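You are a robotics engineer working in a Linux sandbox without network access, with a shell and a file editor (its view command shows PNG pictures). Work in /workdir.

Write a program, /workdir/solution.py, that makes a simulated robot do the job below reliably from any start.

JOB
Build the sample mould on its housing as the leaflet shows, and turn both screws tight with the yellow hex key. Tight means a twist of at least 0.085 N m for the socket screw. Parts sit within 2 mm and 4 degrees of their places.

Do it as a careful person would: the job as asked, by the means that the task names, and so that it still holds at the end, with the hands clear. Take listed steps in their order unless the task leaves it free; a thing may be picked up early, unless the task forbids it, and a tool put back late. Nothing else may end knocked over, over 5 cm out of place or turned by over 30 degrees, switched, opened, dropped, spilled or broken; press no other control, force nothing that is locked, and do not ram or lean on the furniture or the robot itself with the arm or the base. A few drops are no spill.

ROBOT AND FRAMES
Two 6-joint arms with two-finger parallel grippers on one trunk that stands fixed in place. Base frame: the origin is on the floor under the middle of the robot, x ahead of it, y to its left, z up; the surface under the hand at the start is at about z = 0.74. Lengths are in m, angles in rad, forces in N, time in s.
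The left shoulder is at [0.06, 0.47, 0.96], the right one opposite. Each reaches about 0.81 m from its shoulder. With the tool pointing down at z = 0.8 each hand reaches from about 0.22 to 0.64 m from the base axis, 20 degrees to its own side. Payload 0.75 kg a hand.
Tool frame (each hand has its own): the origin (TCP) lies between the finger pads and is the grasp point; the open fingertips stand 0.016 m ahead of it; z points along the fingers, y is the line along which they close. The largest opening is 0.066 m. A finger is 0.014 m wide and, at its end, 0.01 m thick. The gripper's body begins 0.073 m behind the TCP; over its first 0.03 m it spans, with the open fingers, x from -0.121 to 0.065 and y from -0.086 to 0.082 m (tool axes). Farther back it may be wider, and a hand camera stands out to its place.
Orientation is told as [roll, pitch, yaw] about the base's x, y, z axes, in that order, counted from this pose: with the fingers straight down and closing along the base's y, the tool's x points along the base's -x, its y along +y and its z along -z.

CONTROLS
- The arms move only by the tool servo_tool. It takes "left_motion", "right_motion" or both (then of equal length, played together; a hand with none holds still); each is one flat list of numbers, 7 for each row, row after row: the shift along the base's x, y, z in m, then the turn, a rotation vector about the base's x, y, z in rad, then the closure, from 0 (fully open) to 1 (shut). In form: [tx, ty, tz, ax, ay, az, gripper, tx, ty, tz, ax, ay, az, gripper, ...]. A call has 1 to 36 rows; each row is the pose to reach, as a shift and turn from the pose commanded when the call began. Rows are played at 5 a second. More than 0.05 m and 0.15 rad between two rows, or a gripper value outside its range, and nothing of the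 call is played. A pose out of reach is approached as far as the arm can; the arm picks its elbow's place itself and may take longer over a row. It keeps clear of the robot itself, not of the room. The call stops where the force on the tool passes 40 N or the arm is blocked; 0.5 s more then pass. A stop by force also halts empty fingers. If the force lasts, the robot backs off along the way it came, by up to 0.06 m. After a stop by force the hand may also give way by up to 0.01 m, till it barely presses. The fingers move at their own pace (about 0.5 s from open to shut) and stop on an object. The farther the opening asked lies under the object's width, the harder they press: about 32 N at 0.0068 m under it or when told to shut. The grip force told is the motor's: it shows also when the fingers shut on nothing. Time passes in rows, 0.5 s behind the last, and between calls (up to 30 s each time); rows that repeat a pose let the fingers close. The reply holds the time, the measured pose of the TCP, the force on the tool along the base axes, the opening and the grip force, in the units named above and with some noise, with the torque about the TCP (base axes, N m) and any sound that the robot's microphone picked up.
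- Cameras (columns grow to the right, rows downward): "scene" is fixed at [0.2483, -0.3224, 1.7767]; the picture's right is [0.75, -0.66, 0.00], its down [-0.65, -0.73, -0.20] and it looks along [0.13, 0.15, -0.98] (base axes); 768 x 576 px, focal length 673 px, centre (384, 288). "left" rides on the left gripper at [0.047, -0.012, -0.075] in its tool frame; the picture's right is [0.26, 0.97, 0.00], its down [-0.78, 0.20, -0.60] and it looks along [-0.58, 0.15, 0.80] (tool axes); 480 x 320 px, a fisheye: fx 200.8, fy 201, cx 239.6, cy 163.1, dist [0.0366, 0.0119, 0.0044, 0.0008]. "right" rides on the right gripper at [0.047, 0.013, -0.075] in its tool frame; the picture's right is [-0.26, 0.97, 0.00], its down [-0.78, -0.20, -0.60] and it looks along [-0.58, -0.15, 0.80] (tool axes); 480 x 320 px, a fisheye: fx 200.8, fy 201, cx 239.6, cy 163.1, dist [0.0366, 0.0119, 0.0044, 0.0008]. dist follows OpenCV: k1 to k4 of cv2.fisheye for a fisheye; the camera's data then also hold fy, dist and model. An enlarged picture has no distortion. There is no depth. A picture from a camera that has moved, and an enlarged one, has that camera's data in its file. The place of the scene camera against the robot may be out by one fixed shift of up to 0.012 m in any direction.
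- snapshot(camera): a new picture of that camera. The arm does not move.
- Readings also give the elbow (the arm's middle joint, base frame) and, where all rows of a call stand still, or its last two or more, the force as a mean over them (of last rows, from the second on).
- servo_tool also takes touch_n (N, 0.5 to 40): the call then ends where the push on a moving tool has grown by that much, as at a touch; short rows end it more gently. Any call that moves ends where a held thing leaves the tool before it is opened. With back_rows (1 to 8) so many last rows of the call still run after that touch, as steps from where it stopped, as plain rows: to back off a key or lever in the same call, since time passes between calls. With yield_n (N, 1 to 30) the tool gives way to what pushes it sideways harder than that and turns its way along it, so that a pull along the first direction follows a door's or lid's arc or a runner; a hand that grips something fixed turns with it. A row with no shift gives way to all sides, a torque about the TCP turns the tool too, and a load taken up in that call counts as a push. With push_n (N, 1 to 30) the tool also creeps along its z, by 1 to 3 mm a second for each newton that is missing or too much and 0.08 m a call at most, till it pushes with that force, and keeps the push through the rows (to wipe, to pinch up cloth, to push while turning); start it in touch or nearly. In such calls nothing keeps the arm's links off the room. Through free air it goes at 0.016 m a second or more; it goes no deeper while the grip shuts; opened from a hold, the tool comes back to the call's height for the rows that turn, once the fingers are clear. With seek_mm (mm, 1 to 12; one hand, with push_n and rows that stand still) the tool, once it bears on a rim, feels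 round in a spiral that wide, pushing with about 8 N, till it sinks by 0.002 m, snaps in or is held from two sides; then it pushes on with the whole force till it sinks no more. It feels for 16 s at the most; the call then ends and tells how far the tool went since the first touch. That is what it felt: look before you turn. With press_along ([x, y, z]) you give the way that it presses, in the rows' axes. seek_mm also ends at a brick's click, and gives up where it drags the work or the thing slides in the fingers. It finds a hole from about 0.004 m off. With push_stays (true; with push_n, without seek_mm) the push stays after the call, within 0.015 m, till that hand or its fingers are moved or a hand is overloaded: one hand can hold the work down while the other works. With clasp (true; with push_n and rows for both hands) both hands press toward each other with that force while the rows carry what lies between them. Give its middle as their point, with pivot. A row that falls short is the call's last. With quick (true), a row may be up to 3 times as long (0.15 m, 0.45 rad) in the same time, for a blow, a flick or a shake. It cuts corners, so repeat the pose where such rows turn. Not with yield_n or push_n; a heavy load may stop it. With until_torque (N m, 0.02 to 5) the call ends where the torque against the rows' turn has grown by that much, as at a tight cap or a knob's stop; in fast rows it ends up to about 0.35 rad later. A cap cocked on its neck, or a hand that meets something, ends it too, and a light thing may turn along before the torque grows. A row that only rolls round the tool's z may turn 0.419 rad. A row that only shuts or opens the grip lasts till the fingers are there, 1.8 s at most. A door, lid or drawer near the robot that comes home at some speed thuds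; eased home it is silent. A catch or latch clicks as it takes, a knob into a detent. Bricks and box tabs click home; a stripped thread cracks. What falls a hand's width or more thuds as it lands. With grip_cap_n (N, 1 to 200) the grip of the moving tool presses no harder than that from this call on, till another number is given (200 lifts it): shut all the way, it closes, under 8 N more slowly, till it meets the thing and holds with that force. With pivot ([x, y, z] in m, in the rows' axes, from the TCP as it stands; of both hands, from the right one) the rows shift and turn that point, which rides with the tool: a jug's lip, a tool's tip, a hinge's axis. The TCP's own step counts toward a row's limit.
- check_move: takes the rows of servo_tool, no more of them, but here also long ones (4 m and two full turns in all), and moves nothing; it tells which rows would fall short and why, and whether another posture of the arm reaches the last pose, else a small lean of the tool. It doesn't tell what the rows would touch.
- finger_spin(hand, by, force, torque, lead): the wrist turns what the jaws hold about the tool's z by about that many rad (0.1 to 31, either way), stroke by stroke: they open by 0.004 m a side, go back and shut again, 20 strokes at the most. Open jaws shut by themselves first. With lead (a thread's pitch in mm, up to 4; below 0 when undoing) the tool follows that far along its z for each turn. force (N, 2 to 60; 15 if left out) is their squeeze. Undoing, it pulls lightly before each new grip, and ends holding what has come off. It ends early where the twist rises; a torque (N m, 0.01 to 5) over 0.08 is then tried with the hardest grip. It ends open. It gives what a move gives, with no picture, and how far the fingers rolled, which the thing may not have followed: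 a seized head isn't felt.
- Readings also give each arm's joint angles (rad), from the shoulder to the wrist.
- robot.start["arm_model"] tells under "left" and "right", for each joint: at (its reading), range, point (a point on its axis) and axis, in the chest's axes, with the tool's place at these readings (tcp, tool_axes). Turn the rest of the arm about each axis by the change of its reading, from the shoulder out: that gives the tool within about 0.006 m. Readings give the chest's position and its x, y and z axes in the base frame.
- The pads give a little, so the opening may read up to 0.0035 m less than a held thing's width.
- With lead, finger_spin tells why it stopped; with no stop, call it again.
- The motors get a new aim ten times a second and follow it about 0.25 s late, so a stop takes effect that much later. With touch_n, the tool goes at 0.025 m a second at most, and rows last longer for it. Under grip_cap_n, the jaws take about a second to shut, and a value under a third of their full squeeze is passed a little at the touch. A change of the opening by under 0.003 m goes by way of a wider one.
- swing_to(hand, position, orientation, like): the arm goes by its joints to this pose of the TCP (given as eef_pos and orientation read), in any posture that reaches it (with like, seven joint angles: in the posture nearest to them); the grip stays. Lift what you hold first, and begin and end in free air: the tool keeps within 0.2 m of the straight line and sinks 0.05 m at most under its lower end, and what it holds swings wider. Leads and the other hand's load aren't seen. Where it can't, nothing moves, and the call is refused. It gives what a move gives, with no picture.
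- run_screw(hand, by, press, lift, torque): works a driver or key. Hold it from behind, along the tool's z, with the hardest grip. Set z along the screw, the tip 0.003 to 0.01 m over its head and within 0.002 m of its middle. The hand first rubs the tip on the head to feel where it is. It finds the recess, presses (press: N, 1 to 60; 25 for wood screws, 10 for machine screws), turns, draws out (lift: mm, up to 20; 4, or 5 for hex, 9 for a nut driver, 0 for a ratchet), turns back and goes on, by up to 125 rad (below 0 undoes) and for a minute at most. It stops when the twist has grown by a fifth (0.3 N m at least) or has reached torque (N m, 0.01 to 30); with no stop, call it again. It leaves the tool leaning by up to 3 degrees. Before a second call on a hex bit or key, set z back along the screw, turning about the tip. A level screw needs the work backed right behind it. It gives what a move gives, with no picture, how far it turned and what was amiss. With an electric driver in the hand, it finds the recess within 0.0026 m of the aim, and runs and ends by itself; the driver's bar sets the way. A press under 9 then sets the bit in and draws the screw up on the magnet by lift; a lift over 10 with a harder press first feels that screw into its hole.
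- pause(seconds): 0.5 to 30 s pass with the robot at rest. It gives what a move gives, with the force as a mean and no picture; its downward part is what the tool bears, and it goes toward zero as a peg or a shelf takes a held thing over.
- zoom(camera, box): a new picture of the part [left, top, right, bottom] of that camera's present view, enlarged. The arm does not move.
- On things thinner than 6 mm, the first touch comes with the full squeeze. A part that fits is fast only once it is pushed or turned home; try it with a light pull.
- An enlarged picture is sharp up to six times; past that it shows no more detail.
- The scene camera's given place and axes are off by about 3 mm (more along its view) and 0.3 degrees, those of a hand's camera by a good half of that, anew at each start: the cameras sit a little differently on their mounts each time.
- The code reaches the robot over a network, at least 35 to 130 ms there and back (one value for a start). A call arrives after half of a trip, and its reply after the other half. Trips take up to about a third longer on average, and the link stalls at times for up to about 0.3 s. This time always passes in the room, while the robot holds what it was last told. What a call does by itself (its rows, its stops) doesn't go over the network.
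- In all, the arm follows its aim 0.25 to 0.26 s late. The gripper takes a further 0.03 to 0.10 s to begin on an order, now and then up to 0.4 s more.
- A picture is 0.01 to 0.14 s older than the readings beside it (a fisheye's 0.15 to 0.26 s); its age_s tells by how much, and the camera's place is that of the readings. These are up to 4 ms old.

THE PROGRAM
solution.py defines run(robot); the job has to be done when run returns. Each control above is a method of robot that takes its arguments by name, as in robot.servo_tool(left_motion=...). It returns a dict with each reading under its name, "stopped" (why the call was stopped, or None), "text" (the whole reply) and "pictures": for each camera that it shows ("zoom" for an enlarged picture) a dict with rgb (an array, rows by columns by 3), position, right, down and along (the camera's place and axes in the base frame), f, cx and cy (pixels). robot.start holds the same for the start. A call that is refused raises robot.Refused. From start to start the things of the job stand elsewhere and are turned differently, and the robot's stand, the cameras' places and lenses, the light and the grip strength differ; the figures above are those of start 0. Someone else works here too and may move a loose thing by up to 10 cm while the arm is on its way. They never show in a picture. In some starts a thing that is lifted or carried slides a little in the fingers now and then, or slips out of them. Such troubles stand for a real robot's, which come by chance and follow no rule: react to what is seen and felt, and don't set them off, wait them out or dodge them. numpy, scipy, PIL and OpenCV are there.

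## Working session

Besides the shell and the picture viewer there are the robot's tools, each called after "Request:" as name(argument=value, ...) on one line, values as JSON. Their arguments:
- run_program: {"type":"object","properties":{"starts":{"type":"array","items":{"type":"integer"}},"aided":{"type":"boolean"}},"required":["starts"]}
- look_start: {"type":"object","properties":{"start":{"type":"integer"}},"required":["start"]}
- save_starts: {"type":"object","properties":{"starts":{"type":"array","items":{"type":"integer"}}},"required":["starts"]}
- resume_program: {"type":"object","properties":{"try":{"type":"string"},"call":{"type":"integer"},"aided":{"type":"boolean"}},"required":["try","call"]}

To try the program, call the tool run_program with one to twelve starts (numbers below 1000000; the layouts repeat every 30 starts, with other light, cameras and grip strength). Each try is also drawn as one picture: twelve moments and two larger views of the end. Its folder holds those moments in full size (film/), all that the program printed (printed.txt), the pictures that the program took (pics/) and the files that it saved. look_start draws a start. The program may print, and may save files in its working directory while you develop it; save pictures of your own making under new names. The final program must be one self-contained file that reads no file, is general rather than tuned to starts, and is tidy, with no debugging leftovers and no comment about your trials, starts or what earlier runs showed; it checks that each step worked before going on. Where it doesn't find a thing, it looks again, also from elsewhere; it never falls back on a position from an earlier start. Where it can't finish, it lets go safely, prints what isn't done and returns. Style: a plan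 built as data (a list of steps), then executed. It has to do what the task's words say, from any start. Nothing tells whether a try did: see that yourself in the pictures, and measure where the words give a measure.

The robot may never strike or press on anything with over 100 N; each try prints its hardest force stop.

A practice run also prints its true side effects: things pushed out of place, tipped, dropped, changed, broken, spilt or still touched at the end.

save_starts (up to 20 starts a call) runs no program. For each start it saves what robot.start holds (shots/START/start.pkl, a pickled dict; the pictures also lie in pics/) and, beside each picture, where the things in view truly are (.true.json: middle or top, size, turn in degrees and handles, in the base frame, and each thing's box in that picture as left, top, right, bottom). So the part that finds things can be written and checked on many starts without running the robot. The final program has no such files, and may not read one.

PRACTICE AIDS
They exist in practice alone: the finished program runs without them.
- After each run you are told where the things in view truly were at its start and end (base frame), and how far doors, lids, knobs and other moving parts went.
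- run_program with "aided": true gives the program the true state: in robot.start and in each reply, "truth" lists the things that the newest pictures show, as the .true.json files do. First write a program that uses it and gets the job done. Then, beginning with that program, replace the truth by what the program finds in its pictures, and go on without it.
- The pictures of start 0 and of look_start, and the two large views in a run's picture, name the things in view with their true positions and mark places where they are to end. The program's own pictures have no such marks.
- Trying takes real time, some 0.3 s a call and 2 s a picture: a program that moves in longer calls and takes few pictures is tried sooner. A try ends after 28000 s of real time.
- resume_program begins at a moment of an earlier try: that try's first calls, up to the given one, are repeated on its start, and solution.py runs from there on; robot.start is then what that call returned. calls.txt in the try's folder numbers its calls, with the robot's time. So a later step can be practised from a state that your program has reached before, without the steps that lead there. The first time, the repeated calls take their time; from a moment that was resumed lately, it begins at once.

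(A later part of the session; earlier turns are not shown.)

```bash
cd /workdir && wc -c src/*.py && cat src/f_arm.py src/g_cell.py
```

```text
  5123 src/a_kin.py
  7547 src/b_shape.py
 13314 src/c_fit.py
  5988 src/d_models.py
  1464 src/d_things.py
  1929 src/e_belief.py
 11578 src/e_search.py
 11379 src/f_arm.py
 12322 src/g_cell.py
  6365 src/g_survey.py
 10332 src/h_grips.py
 13256 src/j_handle.py
 10656 src/k_build.py
  8577 src/m_screws.py
  2534 src/w_plan.py
  7970 src/y_dev.py
130334 total


# ---------------------------------------------------------------- the arms

WIDEST = 0.066
ERROR_SIZES = np.r_[np.array([0.7, 0.7, 0.7, 1.0, 3.0, 3.0]) * DEG, np.ones(3) * 8 * MM]
WOBBLE = np.r_[np.ones(3) * 1.0 * MM, np.ones(3) * 0.3 * DEG]
JITTER = np.r_[np.ones(3) * 0.1 * MM, np.ones(3) * 0.05 * DEG]
AIM_WEIGHTS = np.array([1, 1, 0.4, 0.025, 0.025, 0.025])
SAG = np.array([0, 50, 22, 75, 40, 0]) * 1e-3
GIVE = np.array([9, 4.6, 4, 12.5, 11.3, 50]) * 1e-3
STICKING = np.array([3, 10, 10.5, 3.5, 5, 4]) * 1e-3
JOINT_COSTS = np.array([0.1, 0.05, 0.05, 0.14, 0.14, 0.03])
CREEP_SHARES = np.array([0.85, 0.8, 0.7, 0.6, 0.6, 0.6])
CREEP_STEPS = np.array([0.5, 1.2, 1.65, 2, 2, 2]) * 1e-3


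class Trouble(Exception):
    """A step went wrong in a way that another go may mend."""


class Stopped(Trouble):
    """The robot ended a move early."""


class Arm(Node):
    """One arm; the node is the pose where its tool truly is.

    The errors are the offsets of the six joints, the shift of the arm's base, and a rest that
    changes with the posture. The joints stick and sag, so each one is commanded beyond its aim.
    """

    def __init__(self, robot, side, belief):
        super().__init__(np.eye(4))
        self.robot, self.side, self.belief = robot, side, belief
        self.sign = 1 if side == 'left' else -1
        self.chain = Chain(robot.start['arm_model'][side], np.array(robot.start['chest position']))
        self.errors = np.zeros(15)
        self.learnt, self.urge, self.restless = np.zeros((2, 6)), np.zeros(6), False
        self.opening, self.held, self.gripped, self.other = WIDEST, None, 0.0, None
        self.press, self.hop, self.mishaps = 0.0, None, []
        self.q = self.command = np.array(robot.start[side + '_joint angles'])[Chain.REAL]
        belief.enter(self, np.diag(np.r_[ERROR_SIZES, WOBBLE] ** 2))
        self.sense(robot.start)
        picture = robot.start['pictures'][side]
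        self.camera = Node(inv(self.T) @ camera_pose(picture), self)
        self.lens = picture['f'], np.array([picture['cx'], picture['cy']]), np.array(picture['rgb'].shape[1::-1])
        belief.enter(self.camera, spread_of((2, 2, 3), 0.2))

    def true_pose(self, q):
        return nudged(shifted(self.chain.fk(q + self.errors[:6]), self.errors[6:9]), self.errors[9:])

    def joints_for(self, T):
        """The joint readings at which the tool is truly at this pose, or None."""
        q = self.chain.ik(shifted(nudged(T, -self.errors[9:]), -self.errors[6:9]))
        return None if q is None else q - self.errors[:6]

    def sensitivity(self):
        G = np.c_[self.chain.jacobian(self.q + self.errors[:6]), np.eye(6)[:, :3], np.eye(6)]
        return block_diag(self.T[:3, :3].T, self.T[:3, :3].T) @ G

    def correct(self, step):
        self.errors += step
        self.T = self.true_pose(self.q)

    def sense(self, reply):
        axes = Rotation.from_euler('xyz', reply[self.side + '_orientation']).as_matrix() @ TOOL_DOWN
        coarse = np.array(reply[self.side + '_joint angles'])[Chain.REAL]
        q = self.chain.ik(pose(reply[self.side + '_eef_pos'], axes))
        q = coarse if q is None or np.abs(q - coarse).max() > 0.1 else q
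        kept = np.exp(-norm(q - self.q) / 0.6)
        self.errors[9:] *= kept
        self.belief.fade(self, np.r_[np.ones(9), np.full(6, kept)],
                         np.diag(np.r_[np.zeros(9), WOBBLE ** 2 * (1 - kept ** 2) + JITTER ** 2]))
        self.q, self.T = q, self.true_pose(q)
        self.width = reply[self.side + '_grip_width']
        self.wrench = np.r_[reply[self.side + '_wrist_force'], reply[self.side + '_torque']]
        self.shape = hand_shape(round(self.width / MM), self.sign)

    def call(self, control, **arguments):
        reply = getattr(self.robot, control)(**arguments)
        self.sense(reply)
        self.other.sense(reply)
        self.restless, self.urge = True, np.zeros(6)
        return reply

    def rest(self):
        """Take the strain off the joints, which would go on creeping towards their commands."""
        if self.restless:
            self.swing(self.q - self.band(self.q).mean(0))
            self.restless = False

    def bodies(self, q=None, loaded=True):
        """The shapes of the hand, of the two links and of the load, each with its pose."""
        q = self.q if q is None else q
        T, (_, points, axes) = self.true_pose(q), self.chain.frames(q)
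        found = [(self.shape, T)]
        for a, b in (points[1:3], points[2:4]):
            along = unit(b - a)
            found.append((LINK_SHAPE, pose(a, np.c_[np.cross(axes[1], along), axes[1], along])))
        return found + ([(self.held.shape, T @ self.held.T)] if self.held and loaded else [])

    def band(self, q):
        """By how much each joint ends beyond its command when it turns forward (first row) and backward."""
        T, points, axes = self.chain.frames(q)
        lever, outer = (np.cross(at - points, axes)[:, 2] for at in ((T[:3, 3] + points[3]) / 2, T[:3, 3]))
        load = (WEIGHTS.get(self.held.kind, 0) if self.held else 0) - self.press
        middle = SAG * lever + GIVE * outer * load
        half = STICKING * (1 + np.array([0, 2.3 * lever[1] + 0.16 * outer[1] * load, 0, 0, 0, 0]))
        return np.array([middle - half, middle + half]) + self.learnt

    def play(self, commands, openings=None, **stops):
        """Send joint commands as rows of poses."""
        openings = [self.opening] * len(commands) if openings is None else openings
        rows, last = [], self.command
        for command, opening in zip(commands, openings):
            step = gap(self.chain.fk(last), self.chain.fk(command))
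            count = 1 + int(max(norm(step[:3]) / 0.044, norm(step[3:]) / 0.14))
            rows += [(last + (command - last) * (k + 1) / count, opening) for k in range(count)]
            last = command
        for first in range(0, len(rows), 36):
            begin = self.chain.fk(self.command)
            motion = [np.r_[gap(begin, self.chain.fk(command)), np.clip(1 - opening / WIDEST, 0, 1)]
                      for command, opening in rows[first:first + 36]]
            self.command, self.opening = rows[first:first + 36][-1]
            self.check(self.call('servo_tool', **{self.side + '_motion': np.concatenate(motion).tolist()}, **stops))

    def swing(self, command):
        """Send one joint command. This is far more exact than a row."""
        T = self.chain.fk(command)
        try:
            reply = self.call('swing_to', hand=self.side, position=T[:3, 3].tolist(),
                              orientation=Rotation.from_matrix(T[:3, :3] @ TOOL_DOWN).as_euler('xyz').tolist(),
                              like=np.insert(command, 2, 0).tolist())
        except self.robot.Refused:
            return self.play([command])
        self.command = command
        self.check(reply)

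    @property
    def emptied(self):
        return self.held is not None and self.width < self.gripped - 1.8 * MM

    def check(self, reply):
        if reply['stopped']:
            self.command = self.q
            self.learnt[:] = 0
        if self.emptied:
            raise Trouble(f'the {self.held.kind} has left the {self.side} hand')
        if reply['stopped']:
            raise Stopped(f'the {self.side} hand was stopped: {reply["stopped"]}')

    def commands_for(self, path):
        """The commands that give these joint readings, and which way each joint turns last (or 0)."""
        lag, anchor, ways, commands = self.q - self.command, self.q, np.zeros(6), []
        for q in path:
            turning = np.abs(q - anchor) > 0.3e-3
            ways = np.where(turning, np.sign(q - anchor), ways)
            anchor = np.where(turning, q, anchor)
            command = q - np.where(ways == 0, lag, np.where(ways > 0, *self.band(q)))
            command[2] = max(command[2], self.chain.crook + 0.08)
            commands.append(command)
        return commands, ways

    def follow(self, path, **stops):
        """Go through these joint readings, one to a row."""
        self.learnt *= 0.5
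        self.play(self.commands_for(path)[0], **stops)

    def step_to(self, q, free=True):
        """One short move. In free air, learn from where the joints end."""
        before = self.q
        (command,), ways = self.commands_for([q])
        slack = command - (q - before) - self.command
        if np.abs(q - before).max() > 8e-3 and np.abs(slack).max() > 12e-3:
            self.swing(self.command + 0.85 * slack)
        self.swing(command)
        if free:
            stuck = (self.q - before) * ways < np.minimum(0.3 * np.abs(q - before), 1.5e-3)
            news = (self.q - q) * np.abs(ways) - stuck * ways * 0.05 * np.ptp(self.band(q), axis=0)
            self.learnt += np.where(ways > 0, [news, 0.3 * news], [0.3 * news, news])
            self.learnt = np.clip(self.learnt, -0.02, 0.02)

    def line_to(self, T, stride):
        """The joint readings along a straight line, so many metres apart."""
        step = gap(self.T, T)
        count = 1 + int(max(norm(step[:3]) / stride, norm(step[3:]) / (4 * stride)))
        path = [self.joints_for(between(self.T, T, (k + 1) / count)) for k in range(count)]
        if any(q is None for q in path) or np.abs(np.diff([self.q] + path, axis=0)).max() > 1.5:
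            raise Trouble(f'the {self.side} hand cannot reach that far')
        return path

    def glide(self, T, stride=0.025, free=True):
        for q in self.line_to(T, stride):
            self.step_to(q, free)

    def miss(self, T, point):
        return np.r_[carry(T, point) - carry(self.T, point), gap(self.T, T)[3:]]

    def creep(self, T, point):
        """One step of a slow servo that brings a point of the tool to its place in this pose."""
        A = self.chain.jacobian(self.q + self.errors[:6], point) * AIM_WEIGHTS[:, None]
        step = np.linalg.solve(A.T @ A + np.diag(JOINT_COSTS ** 2), A.T @ (self.miss(T, point) * AIM_WEIGHTS))
        urge = np.clip(np.where(step * self.urge > 0, self.urge + 0.28 * step, 1e-6 * step), -0.012, 0.012)
        band = self.band(self.q)
        lead = CREEP_SHARES * np.ptp(band, axis=0) / 2 * np.clip(step / CREEP_STEPS, -1, 1)
        self.swing(self.q - band.mean(0) + lead + 0.52 * step + urge)
        self.urge = urge

    def settle(self, T, point, sideways, height, tries=8):
        """Creep till the point is within so many mm of its place."""
        for _ in range(tries):
            miss = self.miss(T, point) / MM
            if norm(miss[:2]) < sideways and abs(miss[2]) < height:
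                return
            self.creep(T, point)

    def grip(self, opening, pace=0.008):
        """Open or shut the fingers, by so many metres a row."""
        self.rest()
        count = int(np.clip(abs(opening - self.width) / pace, 1, 8))
        self.play([self.command] * (count + 2), list(np.linspace(self.width, opening, count + 1)[1:]) + [opening] * 2)
        return self.width

    def fisheye(self, points, T=None):
        """Where points lie in the hand camera's picture."""
        f, centre, _ = self.lens
        local = carry(inv((self.T if T is None else T) @ self.camera.T), points)
        aside = np.linalg.norm(local[:, :2], axis=1, keepdims=True) + 1e-9
        angle = np.arctan2(aside, local[:, 2:])
        return centre + f * angle * (1 + 0.04 * angle ** 2) * local[:, :2] / aside


# ---------------------------------------------------------------- the work cell: free paths and looks

def tool_pose(position, yaw, tilt=0.0):
    """The tool pointing down and, by the tilt, towards the heading that its camera looks in."""
    return pose(position, rot(UP * yaw) @ rot([0, -tilt, 0]) @ TOOL_DOWN)


class Cell:
    """The robot and all that is known of the things before it."""

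    def __init__(self, robot):
        self.robot, self.belief, self.things, self.errand = robot, Belief(), [], None
        self.arms = [Arm(robot, side, self.belief) for side in ('left', 'right')]
        self.arms[0].other, self.arms[1].other = self.arms[::-1]
        self.overview = robot.start['pictures']['scene']
        self.scene = Node(camera_pose(self.overview))
        self.belief.enter(self.scene, spread_of((5, 5, 8), 0.3))
        self.rest_poses = {arm: self.rest_pose(arm) for arm in self.arms}

    @property
    def housing(self):
        return self.all_of('housing')[0]

    def add(self, kind, T, spread):
        thing = Thing(kind, T)
        self.things.append(thing)
        self.belief.enter(thing, spread)
        return thing

    def all_of(self, kind):
        return [thing for thing in self.things if thing.kind == kind]

    def obstacles(self, without=(), table=TABLE):
        bodies = [(t.shape, t.world) for t in self.things if t not in without and t.parent not in self.arms]
        return Obstacles(bodies + [(PLATFORM, np.eye(4))], table)

    # -- moving

    def raised(self, arm, q, height):
        """The posture with the tool lifted: straight up or, near the end of its reach, round the shoulder."""
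        T, points, axes = arm.chain.frames(q)
        wrist = points[3] - points[0]
        far = norm(wrist + UP * height) > max(norm(wrist), 0.6)
        lifted = arm.chain.ik(shifted(T, rot(-axes[1] * height / norm(wrist)) @ wrist - wrist if far else UP * height))
        return q if lifted is None or np.abs(lifted - q).max() > 1.2 else lifted

    def routes(self, arm, goal):
        """Ways to a posture, by their corners: direct, over the top, drawn in, and at last by random ones."""
        start, random = arm.q, np.random.default_rng(0)

        def by_way_of(height, middle):
            up, down = ([q] + [self.raised(arm, q, h) for h in sorted({0.04, height})] for q in (start, goal))
            return up + middle + down[::-1]

        def tucked(q):
            return np.array([q[0], -0.35, 1.75, 0, 1.5, q[5]])

        if np.abs(goal - start).max() < 0.5:
            yield [start, goal]
        for height in (0.04, 0.09, 0.15, 0.22):
            yield by_way_of(height, [])
        for height, middle in product((0.08, 0.16), ([(start + goal) / 2], [start, goal])):
            yield by_way_of(height, [tucked(q) for q in middle])
        for _ in range(25):
            q = tucked((start + goal) / 2) + random.normal(size=6) * [0.4, 0.3, 0.25, 0.4, 0.3, 0.8]
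            if arm.chain.room(q) > 0.1 and q[4] > 0.3:
                yield by_way_of(random.uniform(0.05, 0.2), [q])

    def rows_along(self, arm, corners):
        """Joint readings along a route, one to a row, with rounded corners and a soft start and stop."""
        fine = np.vstack([np.linspace(a, b, 9)[:-1] for a, b in zip(corners, corners[1:])] + corners[-1:])
        poses = [arm.chain.fk(q) for q in fine]
        steps = [gap(a, b) for a, b in zip(poses, poses[1:])]
        clock = np.cumsum([0] + [max(norm(s[:3]) / 0.036, norm(s[3:]) / 0.125, 1e-6) for s in steps])
        times = np.linspace(0, clock[-1], int(clock[-1]) + 2)
        rows = np.array([np.interp(times, clock, column) for column in fine.T]).T
        padded = np.vstack([rows[:1], rows, rows[-1:], rows[-1:]])
        return (padded[:-2] + padded[1:-1] + padded[2:]) / 3

    def free_route(self, arm, goal, care=1.0):
        obstacles, partner = self.obstacles(), Obstacles(arm.other.bodies(), 0)
        ends = [(arm.true_pose(q)[:3, 3], obstacles.room(arm.bodies(q), 0.02)) for q in (arm.q, goal)]
        apart = min(0.045, 0.8 * partner.room(arm.bodies(), 0.06))

        def free(q):
            bodies = arm.bodies(q)
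            margin = min([0.02 * care] + [min(0.7 * care * room, room) - MM + 0.15 * care * norm(bodies[0][1][:3, 3] - at)
                                          for at, room in ends])
            return obstacles.room(bodies, 0.02) >= margin and partner.room(bodies, 0.05) >= apart

        for corners in self.routes(arm, goal) if free(goal) else ():
            rows = self.rows_along(arm, corners)
            if all(free(q) for q in rows[::-1]) and all(free(q) for q in (rows[1:] + rows[:-1]) / 2):
                return list(rows)
        return None

    def travel(self, arm, T, alone=False):
        """Bring the tool to a pose by the roomiest kind of path; the other arm makes way if need be."""
        goal = arm.joints_for(T)
        self.errand = self.errand if alone else (arm, T)
        if goal is None or arm.chain.room(goal) < 0:
            raise Trouble(f'the {arm.side} hand cannot reach its place')
        for care in (1.0, 0.55, 0.55, 0.25):
            rows = self.free_route(arm, goal, care)
            if rows:
                return self.go(arm, rows)
            if care < 1 and not alone:
                with suppress(Trouble):
                    self.park(arm.other, alone=True)
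        raise Trouble(f'the {arm.side} hand has no free path')

    def go(self, arm, rows):
        """Follow a route: step by step where it is narrow."""
        obstacles = self.obstacles()
        for narrow, stretch in groupby(rows, lambda q: obstacles.room(arm.bodies(q), 0.011) < 0.011):
            stretch = list(stretch)
            if narrow:
                for q in stretch:
                    arm.step_to(q)
            else:
                arm.follow(stretch + stretch[-1:])

    def open_hand(self, arm, opening):
        """Raise the empty hand till its fingers have room to move, and set them."""
        obstacles, hand = self.obstacles(), hand_shape(round(WIDEST / MM), arm.sign)
        postures = [self.raised(arm, arm.q, height) for height in np.arange(0, 0.16, 0.02)]
        count = np.argmax([obstacles.room([(hand, arm.true_pose(q))], 0.008) >= 0.008 for q in postures])
        if count:
            arm.follow(postures[1:count + 1] + postures[count:count + 1])
        arm.play([arm.command] * 2, [opening] * 2)

    def rest_pose(self, arm):
        """A pose beside the robot in which this arm hides little of the table from the scene camera."""
        spots = box_corners(np.arange(0.22, 0.8, 0.04), np.arange(-0.7, 0.6, 0.04), (TABLE,))
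        options = []
        for swing in arm.sign * np.array([1.2, 1.7, 2.2, 2.6]):
            T = tool_pose(arm.chain.shoulder + 0.265 * heading(swing) + UP * 0.12, swing)
            seen = in_sight(self.scene.world[:3, 3], spots, [], arm.bodies(arm.joints_for(T)))
            options.append((0.01 * abs(swing) - seen.mean(), T))
        return min(options, key=lambda option: option[0])[1]

    def parked(self, arm):
        return norm(gap(arm.T, self.rest_poses[arm])[:3]) < 0.06

    def park(self, arm, alone=False):
        if not self.parked(arm):
            self.travel(arm, self.rest_poses[arm], alone)

    # -- looking

    def screens(self):
        hands = [(hand_shape(round(arm.width / MM), arm.sign, False), arm.T) for arm in self.arms]
        return hands + [body for arm in self.arms for body in arm.bodies()[1:3]]

    def zoom(self, camera, pixels, size, least, node):
        """An enlarged view that takes in these pixels."""
        low, high = pixels.min(0), pixels.max(0)
        extent = np.minimum(np.maximum(high - low, least), size)
        corner = np.clip((low + high - extent) / 2, 0, size - extent)
        box = [int(v) for v in np.r_[corner, corner + extent]]
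        picture = self.robot.zoom(camera=camera, box=box)['pictures']['zoom']
        return View(picture, node, self.screens())

    def hand_view(self, arm, points, margin=10):
        arm.rest()
        size = arm.lens[2]
        pixels = arm.fisheye(points)
        pixels = np.clip(np.vstack([pixels - margin, pixels + margin]), size * [0.14, 0.02], size * [0.86, 0.98])
        return self.zoom(arm.side, pixels, size, 56, arm.camera)

    def scene_view(self, points, margin=8):
        whole = View(self.overview, self.scene)
        pixels = whole.project(points)[0]
        return self.zoom('scene', np.vstack([pixels - margin, pixels + margin]), whole.size, whole.size / 6, self.scene)

    def study(self, views, things, sure=(), least=0.45, tries=800):
        """Fit the things to the views. If the views bear them out, and each sure one too, learn from it."""
        things = [t for t in things if any(v.inside(v.project(t.corners)[0], -20).any() for v in views) or t in sure]
        if not things:
            return False
        fit = self.belief.fit(views, things, self.things).run(tries)
        if min([fit.quality()] + [fit.quality([thing]) for thing in sure]) < least:
            fit.undo()
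            return False
        self.belief.absorb(fit)
        return True

    def sights(self):
        return [thing for thing in self.things if thing.kind != 'leaflet']

    def find_fingertips(self, arm):
        """Learn where the camera sits against the open fingers."""
        tips = Node(np.eye(4), arm, fingertip_shape(arm.width / MM))
        view = self.hand_view(arm, carry(arm.T, np.vstack(tips.shape.lines)))
        view.screens = []
        fit = self.belief.fit([view], [tips]).run(2000)
        if fit.quality() < 0.7:
            fit.undo()
            return False
        self.belief.absorb(fit)
        return True

    def calibrate(self, side):
        """Learn an arm's errors from wide views of the table in different postures."""
        arm, learnt = self.arms[side == 'right'], []
        self.park(arm.other)
        bearing = np.arctan2(*(self.housing.middle - arm.chain.shoulder)[1::-1])
        for k, (reach, swing, yaw, tilt) in enumerate(((0.33, 0, 0, 0.2), (0.42, 0.4, -1.2, 0.3), (0.36, -0.15, 1.3, 0))):
            position = arm.chain.shoulder + reach * heading(bearing + arm.sign * swing) - UP * (0.01 + 0.015 * k)
            self.travel(arm, tool_pose(position, bearing + arm.sign * yaw, tilt))
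            if k == 0:
                self.find_fingertips(arm)
            view = self.hand_view(arm, carry(arm.camera.world, [[-0.7, -0.6, 1], [0.7, 0.45, 1]]), 0)
            learnt.append(self.study([view], self.sights(), tries=2000))
        if not any(learnt):
            raise Trouble(f'the {side} hand does not recognise the table')

    def vantage(self, arm, marks, avoid, floor=TABLE):
        """A pose from which this arm sees the marks well, and across the other arm's line of sight."""
        target = marks.mean(0)
        options = [arm.T]
        for distance, azimuth, slope, angle in product((0.17, 0.23, 0.3, 0.4), range(0, 360, 20), (20, 35, 50), (40, 52)):
            T = tool_pose((0, 0, 0), azimuth * DEG, (90 - slope - angle) * DEG)
            way = heading(azimuth * DEG) * np.cos(slope * DEG) - UP * np.sin(slope * DEG)
            options.append(shifted(T, target - distance * way - carry(T, arm.camera.T[:3, 3])))
        eyes = (np.array(options) @ arm.camera.T)[:, :3, 3]
        distances = np.linalg.norm(target - eyes, axis=1)
        alike = (target - eyes) @ unit(target - arm.other.camera.world[:3, 3]) / distances
        costs = 0.5 * strain(arm, np.array(options)) + (distances / 0.2) ** 2 + 5 * alike ** 2
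        framed = np.abs(arm.fisheye(marks) / arm.lens[2] - 0.5).max() < 0.33
        costs[0] += -1.5 if framed else np.inf
        obstacles, partner, best = self.obstacles(table=floor), Obstacles(avoid, 0), (np.inf, None)
        for k in np.argsort(costs):
            if costs[k] >= best[0]:
                break
            q = arm.joints_for(options[k])
            bodies = [] if q is None else arm.bodies(q)
            if bodies and obstacles.room(bodies, 0.03) >= 0.03 and partner.room(bodies, 0.06) >= 0.06:
                seen = in_sight(eyes[k], marks, [body[:2] for body in obstacles.bodies], bodies[:1] + avoid[:3])
                best = min(best, (costs[k] + 8 * (1 - seen.mean()) ** 2, k))
        return None if best[1] is None else options[best[1]]
```

```bash
cd /workdir && cat src/j_handle.py src/w_plan.py
```

```text
# ---------------------------------------------------------------- taking and putting

IN_HAND = (1.0, 0.15, 1.0), (0.4, 2, 0.4)
SLIDE = (0.7, 0.03, 0.7), (0.1, 1.5, 0.1)
SLIP = (5, 0.1, 5), (0.3, 10, 0.3)


def resting(T):
    """The spread of a thing that was put down in this pose."""
    return spread_of((1.5, 1.5, 0.05), (0.1, 0.1, 2), T[:3, :3].T)


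class Handler(Surveyor):
    """Takes parts and puts them down."""

    def lift_for(self, thing):
        return min(np.ptp(thing.corners[:, 2]), 0.04) + 0.016

    def slides_freely(self, thing, end):
        obstacles = self.obstacles([thing], 0)
        way = [(thing.shape, between(thing.world, end, share)) for share in np.linspace(0.125, 1, 8)]
        return self.on_table(carry(end, thing.shape.corners)) and (
            obstacles.room(way, 0.01) >= 0.7 * obstacles.room([(thing.shape, thing.world)], 0.01) - 0.5 * MM)

    def sources(self, thing):
        """The ways to take a part: as it lies or, if it is too heavy to lift out there, drawn nearer first."""
        where = self.arms, thing.kind, thing.world, self.obstacles([thing], 0), self.lift_for(thing)
        yield Station(*where)
        out = min(((thing.middle - arm.chain.shoulder) * [1, 1, 0] for arm in self.arms), key=norm)
        if thing.kind in HEAVY and norm(out) > HEAVY_REACH - 0.02:
            for length, turn in product(np.arange(0.02, 0.13, 0.02), (0, 25, -25, 50, -50)):
                slide = -length * rot(UP * turn * DEG) @ unit(out)
                if norm(out + slide) < HEAVY_REACH - 0.02 and self.slides_freely(thing, shifted(thing.world, slide)):
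                    yield Station(*where, slide=slide)
                    return

    def relays(self, thing, found):
        """Free places on the table for a part, upright or lying as it was found."""
        obstacles, stations = self.obstacles([thing], 0), []
        lying = min(attitudes_of(thing.kind), key=lambda attitude: abs(tilt_of(attitude) - tilt_of(found)))
        attitudes = [pose(UP * TABLE)] + [shifted(lying, UP * TABLE)] * int(tilt_of(lying) > 0.2)
        turns = range(0, 180 if PINCHES[thing.kind][0].half else 1, 30), range(0, 360, 30)
        for x, y in product(np.arange(0.27, 0.55, 0.045), np.arange(-0.45, 0.36, 0.05)):
            for attitude, yaws in zip(attitudes, turns):
                for yaw in yaws:
                    T = flat((x, y, 0), yaw * DEG) @ attitude
                    room = obstacles.room([(thing.shape, T)], 0.04)
                    corners = carry(T, thing.shape.corners)
                    if room > 0.015 and self.on_table(corners) and corners[:, 0].min() > 0.23:
                        stations.append(Station(self.arms, thing.kind, T, obstacles, self.lift_for(thing),
                                                extra=((0.04 - room) / 0.02) ** 2))
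        return stations

    def chain_to(self, thing, goals):
        relays = None
        for source in self.sources(thing):
            if np.isfinite(source.least).any():
                chain = cheapest_chain(source, [], goals, 17.0)
                if not chain:
                    relays = relays or self.relays(thing, thing.world)
                    chain = cheapest_chain(source, relays, goals)
                if chain:
                    return chain
        return None

    def loose(self):
        return [thing for thing in self.things if thing.parent is None and not thing.fixed]

    def neighbours(self, thing, within):
        """The loose parts near this one, the nearest first."""
        body = Obstacles([(thing.shape, thing.world)], 0)
        rooms = {t: body.room([(t.shape, t.world)], within) for t in self.loose() if t is not thing}
        return sorted((t for t in rooms if rooms[t] < within), key=rooms.get)

    def burdens(self, thing):
        return [t for t in self.neighbours(thing, 3 * MM)
                if t.corners[:, 2].min() > thing.corners[:, 2].min() + 4 * MM and t.kind != 'pin']

    def best_shove(self, thing):
        """The push that most cheaply brings a plate to where it can be gripped, and the plate's pose after it."""
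        obstacles, lift, best = self.obstacles([thing], 0), self.lift_for(thing), (np.inf, None, None)
        for quarter, skew, length in product(range(4), (0, 20, -20), (0.03, 0.055, 0.08, 0.11, 0.14)):
            way = -heading(yaw_of(thing.world) + quarter * np.pi / 2 + skew * DEG)
            end = shifted(turned(thing.world, UP * skew * DEG, thing.middle), length * way)
            if self.slides_freely(thing, end):
                slide = (length + 0.003 + abs(skew) * 0.0005) * way
                cost, hop = Station(self.arms, thing.kind, thing.world, obstacles, lift, (0,), lifted=False,
                                    slide=slide, rakes=rakes_of(thing.kind, quarter, skew)).best()
                if hop:
                    cost += Station(self.arms, thing.kind, end, obstacles, lift).best()[0] + 30 * length + abs(skew) / 4
                    best = min(best, (cost, hop, end), key=lambda option: option[0])
        return best[1:]

    def make_way(self, thing):
        """Shove a plate that can't be gripped, or move a part that lies on it or hems it in."""
        burdens = self.burdens(thing)
        hop, end = self.best_shove(thing) if 'plate' in thing.kind and not burdens else (None, None)
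        if hop:
            return self.shove(thing, hop, end)
        for other in burdens or self.neighbours(thing, 0.09):
            places = [place for place in self.relays(other, other.world) if norm(place.T[:3, 3] - thing.middle) > 0.15]
            for source in self.sources(other) if places and not self.burdens(other) else ():
                chain = cheapest_chain(source, [], places)
                if chain:
                    self.pick(other, chain[0])
                    return self.put(other, chain[0])
        raise Trouble(f'no grip leads the {thing.kind} to its place')

    def inspect(self, arm, thing):
        """Measure a part from the hand, with what lies round it."""
        around = thing.middle + box_corners((-1, 1), (-1, 1), (0,)) * 0.035
        view = self.hand_view(arm, np.vstack([thing.corners, around]))
        if thing is arm.held:
            self.check_hold(thing, [view])
        if not self.study([view], self.sights(), [thing]):
            if thing is not arm.held:
                self.forget(thing)
            raise Trouble(f'the {thing.kind} is not where it was')

    def check_hold(self, thing, views):
        """A held thing may have slid in the fingers: search widely, and go by that if the views agree better."""
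        self.belief.loosen(thing, self.in_grip(thing, *SLIDE))
        near = self.belief.fit(views, [thing], self.things).run()
        near.undo()
        wide = self.belief.fit(views, [thing], self.things)
        wide.prior[:6, :6] += self.in_grip(thing, *SLIP)
        slid = wide.run(1500).things[0].T
        wide.undo()
        if wide.quality() > near.quality() + 0.05:
            log('SLID', thing.kind, mmdeg(gap(thing.T, slid)), near.quality(), wide.quality())
            thing.T = slid
            self.belief.enter(thing, self.in_grip(thing, *IN_HAND))

    def has_slid(self, arm, hop, shift, turn):
        """Has the held thing moved in the fingers by more than this, against the grip as it was planned?"""
        step = gap(np.eye(4), arm.held.T @ inv(hop.take.station.T) @ hop.take.tool)
        return norm(step[:3]) > shift or norm(step[3:]) > turn

    def attach(self, arm, thing, grip):
        """The pads have centred the part and turned it square to themselves."""
        planned = inv(grip)
        step = gap(planned, inv(arm.T) @ thing.world)
        middle = carry(inv(arm.T), thing.middle) * [1, 0, 1] + carry(planned, thing.shape.middle) * [0, 1, 0]
        T = nudged(planned, step * [0, 0, 0, 0, 1, 0])
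        thing.T, thing.parent = shifted(T, middle - carry(T, thing.shape.middle)), arm
        arm.held, arm.gripped = thing, arm.width
        self.belief.enter(thing, self.in_grip(thing, *IN_HAND))

    def in_grip(self, thing, shift, turn):
        """The spread of a held part that may shift along the tool's axes and turn about the pads."""
        back = inv(thing.T)
        lever = np.eye(6)
        lever[:3, 3:] = np.cross(carry(back, FINGERTIP / 2), np.eye(3)).T
        return lever @ spread_of(shift, turn, back[:3, :3]) @ lever.T

    def detach(self, arm, parent, T, spread):
        thing, arm.held = arm.held, None
        thing.T, thing.parent = T, parent
        self.belief.enter(thing, spread)

    def reach_for(self, thing, hop):
        """Bring the fingers to their place at a part; return that place in the part's axes."""
        arm, station = hop.arm, hop.take.station
        grip = inv(station.T) @ hop.take.tool
        self.open_hand(arm, hop.take.opening)
        self.travel(arm, shifted(thing.world @ grip, UP * station.lift))
        self.belief.loosen(thing, resting(thing.T))
        self.inspect(arm, thing)
        arm.glide(shifted(thing.world @ grip, UP * min(station.lift - 0.01, 0.03)), 0.02)
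        arm.glide(shifted(thing.world @ grip, UP * 0.006), 0.012)
        self.inspect(arm, thing)
        arm.glide(shifted(thing.world @ grip, UP * MM))
        arm.settle(thing.world @ grip, FINGERTIP, 1.0, 0.8)
        return grip

    def shove(self, thing, hop, end):
        arm, station = hop.arm, hop.take.station
        self.reach_for(thing, hop)
        arm.glide(shifted(arm.T, station.slide), 0.01, free=False)
        thing.T = end
        self.belief.enter(thing, spread_of((6, 6, 0.05), (0.1, 0.1, 6)))
        arm.glide(shifted(arm.T, UP * station.lift), 0.015)
        self.inspect(arm, thing)

    def take_hold(self, thing, hop):
        arm, station = hop.arm, hop.take.station
        grip = self.reach_for(thing, hop)
        arm.grip(max(hop.width - 0.009, 0))
        if not -4.2 * MM < arm.width - hop.width < 2 * MM:
            arm.grip(hop.take.opening)
            arm.glide(shifted(arm.T, UP * station.lift))
            raise Trouble(f'the {arm.side} hand missed the {thing.kind}')
        self.attach(arm, thing, grip)

    def pick(self, thing, hop):
        arm, station = hop.arm, hop.take.station
        self.take_hold(thing, hop)
        arm.hop = hop
        if station.slide.any():
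            arm.glide(shifted(arm.T, station.slide + UP * MM), 0.01, free=False)
        arm.glide(shifted(arm.T, UP * min(station.lift, 0.04)), 0.015)
        self.inspect(arm, thing)

    def release(self, arm, hop, parent, T, spread):
        self.detach(arm, parent, T, spread)
        arm.grip(hop.give.opening, 0.004)
        arm.glide(shifted(arm.T, UP * hop.give.station.lift), 0.02)

    def put(self, thing, hop, look=True):
        """Set the held part down. If it has turned far in the fingers, it is left to right itself."""
        arm = hop.arm
        goal = hop.give.T @ inv(hop.take.T) @ hop.take.station.T

        def aim(height):
            turn = gap(goal @ inv(thing.T), hop.give.tool)[3:]
            T = turned(goal, unit(turn) * max(norm(turn) - 6 * DEG, 0), carry(goal, thing.shape.middle))
            lowest = [carry(place, thing.shape.corners)[:, 2].min() for place in (goal, T)]
            return shifted(T, UP * (height + lowest[0] - lowest[1])) @ inv(thing.T)

        self.travel(arm, aim(0.025))
        for height in (0.006, -0.0007):
            if look:
                self.inspect(arm, thing)
            arm.glide(aim(height), 0.01, free=height > 0)
        T = shifted(goal, (thing.middle - carry(goal, thing.shape.middle)) * [1, 1, 0])
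        self.release(arm, hop, None, T, resting(T))
        self.inspect(arm, thing)

    def withdraw(self, arm):
        """Go straight up till the hand and its load are clear of everything."""
        obstacles = self.obstacles()
        for _ in range(12):
            if obstacles.room(arm.bodies(), 0.008) >= 0.008:
                return
            arm.step_to(self.raised(arm, arm.q, 0.011), free=False)

    def put_back(self, arm, look):
        """Set the held part where it was or, if that wasn't the bare table, on a free place."""
        hop, take = arm.hop, arm.hop.take
        give = take._replace(T=shifted(take.T, take.station.slide), tool=shifted(take.tool, take.station.slide))
        if carry(take.T, arm.held.shape.corners)[:, 2].min() > TABLE + 2.5 * MM:
            places = sorted(self.relays(arm.held, take.station.T), key=lambda place: place.least[hop.choice])
            give = next(filter(None, (place.stop_for(hop.choice) for place in places)), give)
        self.withdraw(arm)
        self.put(arm.held, hop._replace(give=give), look)

    def let_go(self, arm):
        thing = arm.held
        self.detach(arm, None, thing.world, resting(thing.world))
        self.forget(thing)
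        arm.grip(min(arm.width + 0.007, WIDEST), 0.004)

    def free_hand(self, arm):
        """Set down what the hand holds, as gently as may be, and take the hand out of the way."""
        for look in (True, False):
            if arm.held and not arm.emptied:
                with suppress(Trouble):
                    self.put_back(arm, look)
        if arm.held:
            self.let_go(arm)
        self.withdraw(arm)
        self.park(arm)


# ---------------------------------------------------------------- the plan

Step = namedtuple('Step', 'title action arguments')
GOES = 5

PLAN = [
    Step('survey the table', Fitter.survey, ()),
    Step('get to know the left arm', Fitter.calibrate, ('left',)),
    Step('get to know the right arm', Fitter.calibrate, ('right',)),
    Step('find every part', Fitter.take_stock, ()),
    Step('mount the ejector plate', Fitter.mount, (Seat('ejector plate', 0, 16, (104,), 0.8),)),
    Step('stand the first ejector pin', Fitter.mount, (Seat('pin', -13, 20.5, (26,), 0.2),)),
    Step('stand the second ejector pin', Fitter.mount, (Seat('pin', 13, 20.5, (26,), 0.2),)),
    Step('mount the retainer plate', Fitter.mount, (Seat('retainer plate', 0, 26, (104, 91), 0.8),)),
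    Step('mount the first return spring', Fitter.mount, (Seat('spring', -38, 36, (104,), 0.8),)),
    Step('mount the second return spring', Fitter.mount, (Seat('spring', 38, 36, (104,), 0.8),)),
    Step('mount the core plate', Fitter.mount, (Seat('core plate', 0, 66, (104, 91), 0.8),)),
    Step('set the core insert in', Fitter.mount, (Seat('insert', 0, 78, (91, 86), 0.3),)),
    Step('mount the cavity plate', Fitter.mount, (Seat('cavity plate', 0, 86, (104, 94), 0.8),)),
    Step('set the sprue bush in', Fitter.mount, (Seat('bush', 0, 94.5, (106,), 0.2),)),
    Step('set the first screw in', Fitter.mount, (Seat('screw', -18, 106, (113.7,), 0.3),)),
    Step('set the second screw in', Fitter.mount, (Seat('screw', 18, 106, (113.7,), 0.3),)),
    Step('tighten the first screw', Fitter.tighten, (0,)),
    Step('tighten the second screw', Fitter.tighten, (1,)),
    Step('put the key back', Fitter.return_key, ()),
    Step('take the hands away', Fitter.clear_hands, ()),
]


def carry_out(fitter, step):
    """Try a step; after trouble, recover and try again. Did it work?"""
    for go in range(GOES):
        try:
            if go:
                fitter.recover()
            step.action(fitter, *step.arguments)
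            return True
        except (Trouble, fitter.robot.Refused) as trouble:
            print(f'Trouble at "{step.title}": {trouble}')
    return False


def run(robot):
    fitter = Fitter(robot)
    for number, step in enumerate(PLAN):
        if not carry_out(fitter, step):
            with suppress(Trouble, robot.Refused):
                fitter.clear_hands()
            print('Not done:', '; '.join(left.title for left in PLAN[number:]))
            return
    print('The mould is built and both screws are tight.')
```

```bash
cd /workdir && cat src/m_screws.py; cat kl2.py; cat lg.py
```

```text
# ---------------------------------------------------------------- turning the screws

HEADINGS = np.arange(72) * 5 * DEG
KEY_SEAT = Seat('key', 0, 4, (45,), 0.3)
PITCH = 1 * MM
SEATED_FOOT = 5.2 * MM
PRESS = 5.0
TWIST = 0.3


def widest_sweep(cell, arm, grip, screw):
    """The first and last heading of the longest clockwise stroke that the arm can give the key on this screw."""
    head = carry(screw.T, UP * 0.02)
    tools = np.array([[cell.housing.world @ flat(head + UP * lift, -angle) @ grip for angle in HEADINGS]
                      for lift in (-0.008, 0.008)])
    obstacles, q = cell.obstacles(), arm.chain.postures(tools[0])
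    hand, best = hand_shape(16, arm.sign), (0, 0, 0)
    costs = strain(arm, tools).max(0)
    for k in np.flatnonzero(costs < 9):
        if obstacles.room([(hand, tools[0, k])], 0.015) < 0.015:
            costs[k] = np.inf
    for limit in (4.5, 9):
        linked = (np.maximum(costs, np.roll(costs, -1)) < limit) & (np.abs(np.roll(q, -1, 0) - q).max(1) < 0.45)
        for first in range(len(linked)):
            count = np.argmin(np.roll(linked, -first))
            best = max(best, (count, -HEADINGS[first], -HEADINGS[first] - count * HEADINGS[1]))
        if best[0] >= 16:
            break
    return best[1:]


class Driving:
    """Turns one screw down with the held key, stroke by stroke. Places are in mm, in the housing's axes."""

    def __init__(self, cell, arm, screw):
        self.cell, self.arm, self.key, self.screw = cell, arm, arm.held, screw
        self.first, self.last = widest_sweep(cell, arm, inv(self.key.T), screw)
        self.angle, self.held_at = self.first, self.key.T

    @property
    def head(self):
        return carry(self.screw.T, UP * 0.02) / MM

    @property
    def tip(self):
        """Where the key's tip is, from the middle of the head's top."""
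        return (inv(self.cell.housing.world) @ self.key.world)[:3, 3] / MM - self.head

    @property
    def turns_left(self):
        return (self.screw.T[2, 3] - self.cell.all_of('bush')[0].T[2, 3] - SEATED_FOOT) / PITCH

    def aim(self, height, angle=None):
        place = flat((self.head + UP * height) * MM, self.angle if angle is None else angle)
        return self.cell.housing.world @ place @ inv(self.key.T)

    def postures(self, heights, angles):
        path = [self.arm.joints_for(self.aim(height, angle)) for height, angle in np.broadcast(heights, angles)]
        if any(q is None for q in path):
            raise Trouble('the screw is out of reach')
        return path

    def sweep(self, angle, height, stride, **stops):
        angles = np.linspace(self.angle, angle, int(abs(angle - self.angle) / stride) + 2)
        try:
            self.arm.follow(self.postures(height, angles[1:]), **stops)
        finally:
            roll = np.array(self.postures(height, angles))
            near = angles[np.abs(roll - self.arm.q).sum(1).argmin()]
            self.angle = near + wrap(yaw_of(inv(self.cell.housing.world) @ self.key.world) - near)

    def measure(self):
        cell = self.cell
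        cell.belief.loosen(self.screw, spread_of((0.15, 0.15, 0.3), (0.3, 0.3, 0)))
        points = carry(cell.housing.world, (self.head + box_corners((-30, 30), (-25, 25), (-25, 35))) * MM)
        cell.watch(self.arm, [t for t in cell.things if t is self.key or cell.housing in t.lineage()], points, [self.key])
        if norm(gap(self.held_at, self.key.T)[3:]) > 0.2 or norm(
                carry(self.key.T, UP * 0.096) - carry(self.held_at, UP * 0.096)) > 0.008:
            raise Trouble('the key has slid in the fingers')

    def sink(self):
        """Set the tip on the middle of the head; did it get there?"""
        for count in range(16):
            height, astray = self.tip[2], norm(self.tip[:2]) - 0.3 - 0.04 * count
            if height < 0.8 and astray < 0.5 or height < -1:
                break
            if height > 6:
                self.arm.step_to(self.postures(3, self.angle)[0], free=False)
            else:
                step = min(2.5 + 0.2 * count, height + 1 - 1.5 * astray)
                self.arm.creep(self.aim(height - step), self.key.T[:3, 3])
        return norm(self.tip[:2]) < 2 and self.tip[2] < 2.5

    def turn(self, angle, stride, twist):
        """Press and turn towards this heading; did the twist stop it?"""
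        before, self.arm.press = self.angle, PRESS
        try:
            self.sweep(angle, max(self.tip[2] - 1, -4), stride, until_torque=twist)
            return False
        except Stopped:
            return True
        finally:
            self.arm.press = 0.0
            self.screw.T = shifted(self.screw.T, -UP * PITCH * np.clip(self.turns_left, 0, (before - self.angle) / (2 * np.pi)))

    def lift(self):
        for height in (7, 8, 10, 12):
            self.arm.rest()
            self.arm.follow(self.postures([(self.tip[2] + height) / 2, height, height], self.angle))
            if self.tip[2] > 4:
                return
        raise Trouble('the key does not come out of the screw')

    def approach(self):
        cell, arm = self.cell, self.arm
        cell.travel(arm, self.aim(15))
        marks = carry(cell.housing.world, (self.head + box_corners((-6, 6), (-6, 6), (1,))) * MM)
        cell.post_helper(arm, marks, [self.aim(0, angle) for angle in np.linspace(self.first, self.last, 8)])
        self.measure()
        arm.glide(self.aim(6), 0.006)

    def run(self):
        """Tight is a screw whose head is seen to be down, and that twice stops the key that sits in it."""
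        self.approach()
        self.measure()
        for _ in range(int(12 * 2 * np.pi / (self.first - self.last)) + 8):
            held = self.sink() and self.turn(self.last, 0.11, TWIST) and self.tip[2] < -1.5
            self.state('turned', held)
            if held:
                self.arm.rest()
                self.state('rested')
                held = self.turn(self.angle - 0.35, 0.03, TWIST)
                self.state('again', held)
            self.lift()
            self.sweep(self.first, 7, 0.13)
            self.measure()
            self.state('measured')
            if held and self.turns_left < 0.6:
                return
        raise Trouble('the screw does not get tight')


class Fitter(Builder):
    """Works with the key."""

    def screws(self):
        return sorted((screw for screw in self.all_of('screw') if screw.parent is self.housing), key=lambda s: s.T[0, 3])

    def take_key(self):
        """Take the key from its stand with the grip that gives the longest strokes."""
        key, stand = self.all_of('key')[0], self.all_of('key stand')[0]
        source = Station(self.arms, 'key', key.world, self.obstacles([key], 0), 0.056, (16, 8))
        options = []
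        for choice in range(len(source.least)):
            arm, grip = self.arms[choice // len(source.grips)], source.grips[choice % len(source.grips)]
            stop = source.stop_for(choice)
            if stop:
                span = min(np.ptp(widest_sweep(self, arm, grip.T, screw)) for screw in self.screws())
                options.append((span - 0.03 * source.least[choice], span, choice, source.hop(choice, stop, stop, 0)))
        if not options or max(options)[1] < 55 * DEG:
            raise Trouble('no grip on the key reaches the screws')
        self.key_home = flat(UP * KEY_SEAT.z * MM, yaw_of(inv(stand.world) @ key.world))
        self.pick(key, max(options)[-1])

    def tighten(self, number):
        if self.all_of('key')[0].parent not in self.arms:
            self.take_key()
        Driving(self, self.all_of('key')[0].parent, self.screws()[number]).run()

    def return_key(self):
        key = self.all_of('key')[0]
        if key.parent in self.arms:
            hop = key.parent.hop
            insertion = Insertion(self, hop, KEY_SEAT, self.key_home)
            insertion.approach()
            insertion.run()
            self.inspect(hop.arm, key)

    def put_back(self, arm, look):
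        if arm.held.kind != 'key':
            return super().put_back(arm, look)
        self.withdraw(arm)
        self.return_key()

    def clear_hands(self):
        for arm in sorted(self.arms, key=lambda arm: arm.held is None):
            self.free_hand(arm)

    def recover(self):
        """After trouble: shun the last pose a little, free the hands and find the things anew."""
        if self.errand:
            self.errand[0].mishaps.append(self.errand[1])
        self.clear_hands()
        self.look_into_seat()
        self.survey()
        if self.stocked:
            self.take_stock()
import sys,re
lo=int(sys.argv[2]); hi=int(sys.argv[3]) if len(sys.argv)>3 else 1e9
for l in open(f'/workdir/runs/{sys.argv[1]}/log.txt'):
    m=re.match(r'\[(\d+) (\d+)s\] (.*)',l)
    if not m or not lo<=int(m[1])<=hi or ' fit ' in l: continue
    t=m[3]; f=lambda k:[float(x) for x in re.findall(r'-?\d+\.?\d*',re.search(k+r' \[(.*?)\]',t)[1])]
    if ' tip ' in t:
        tip,lag,w=f('tip'),f('lag'),f(' w')
        print(m[1],t.split(' tip')[0],f"r{(tip[0]**2+tip[1]**2)**.5:.1f} z{tip[2]:.1f}",'yaw',re.search(r'yaw (\S+)',t)[1],f'lag6 {lag[5]:.0f} tz {w[5]} w',re.search(r'width (\S+)',t)[1],'left',t.split('left')[1].strip())
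    elif 'truth' in t: print('     ',re.findall(r'\], (-?\d+)\.0, \[(\S+),',t))
    else: print(m[1],t[:150])
import sys,re
# compact log view: lg.py run [from_call [to_call]] [-l] 
a=[x for x in sys.argv[1:] if not x.startswith('-')]; full='-l' in sys.argv; nofit='-n' in sys.argv
lo=int(a[1]) if len(a)>1 else 0; hi=int(a[2]) if len(a)>2 else 1e9
buf=[]
def flush():
    if buf: print('   lower',' '.join(buf)); buf.clear()
for l in open(f'/workdir/runs/{a[0]}/log.txt'):
    m=re.match(r'\[(\d+) ',l)
    if m and not lo<=int(m.group(1))<=hi: continue
    if ' lower ' in l and not full:
        v=[float(x) for x in re.findall(r'-?\d+\.?\d*',l.split('lower')[1])]
        buf.append(f'{v[0]:.1f}({(v[1]**2+v[2]**2)**.5:.1f})'); continue
    if ' fit ' in l:
        if nofit: continue
        if not full:
            l=re.sub(r"\['(\d+)_.*?\]",r'',l); h,_,t=l.partition('|'); l=h[:75]+'|'+t
    flush(); print(re.sub(r' +',' ',l.rstrip())[:230])
flush()
```

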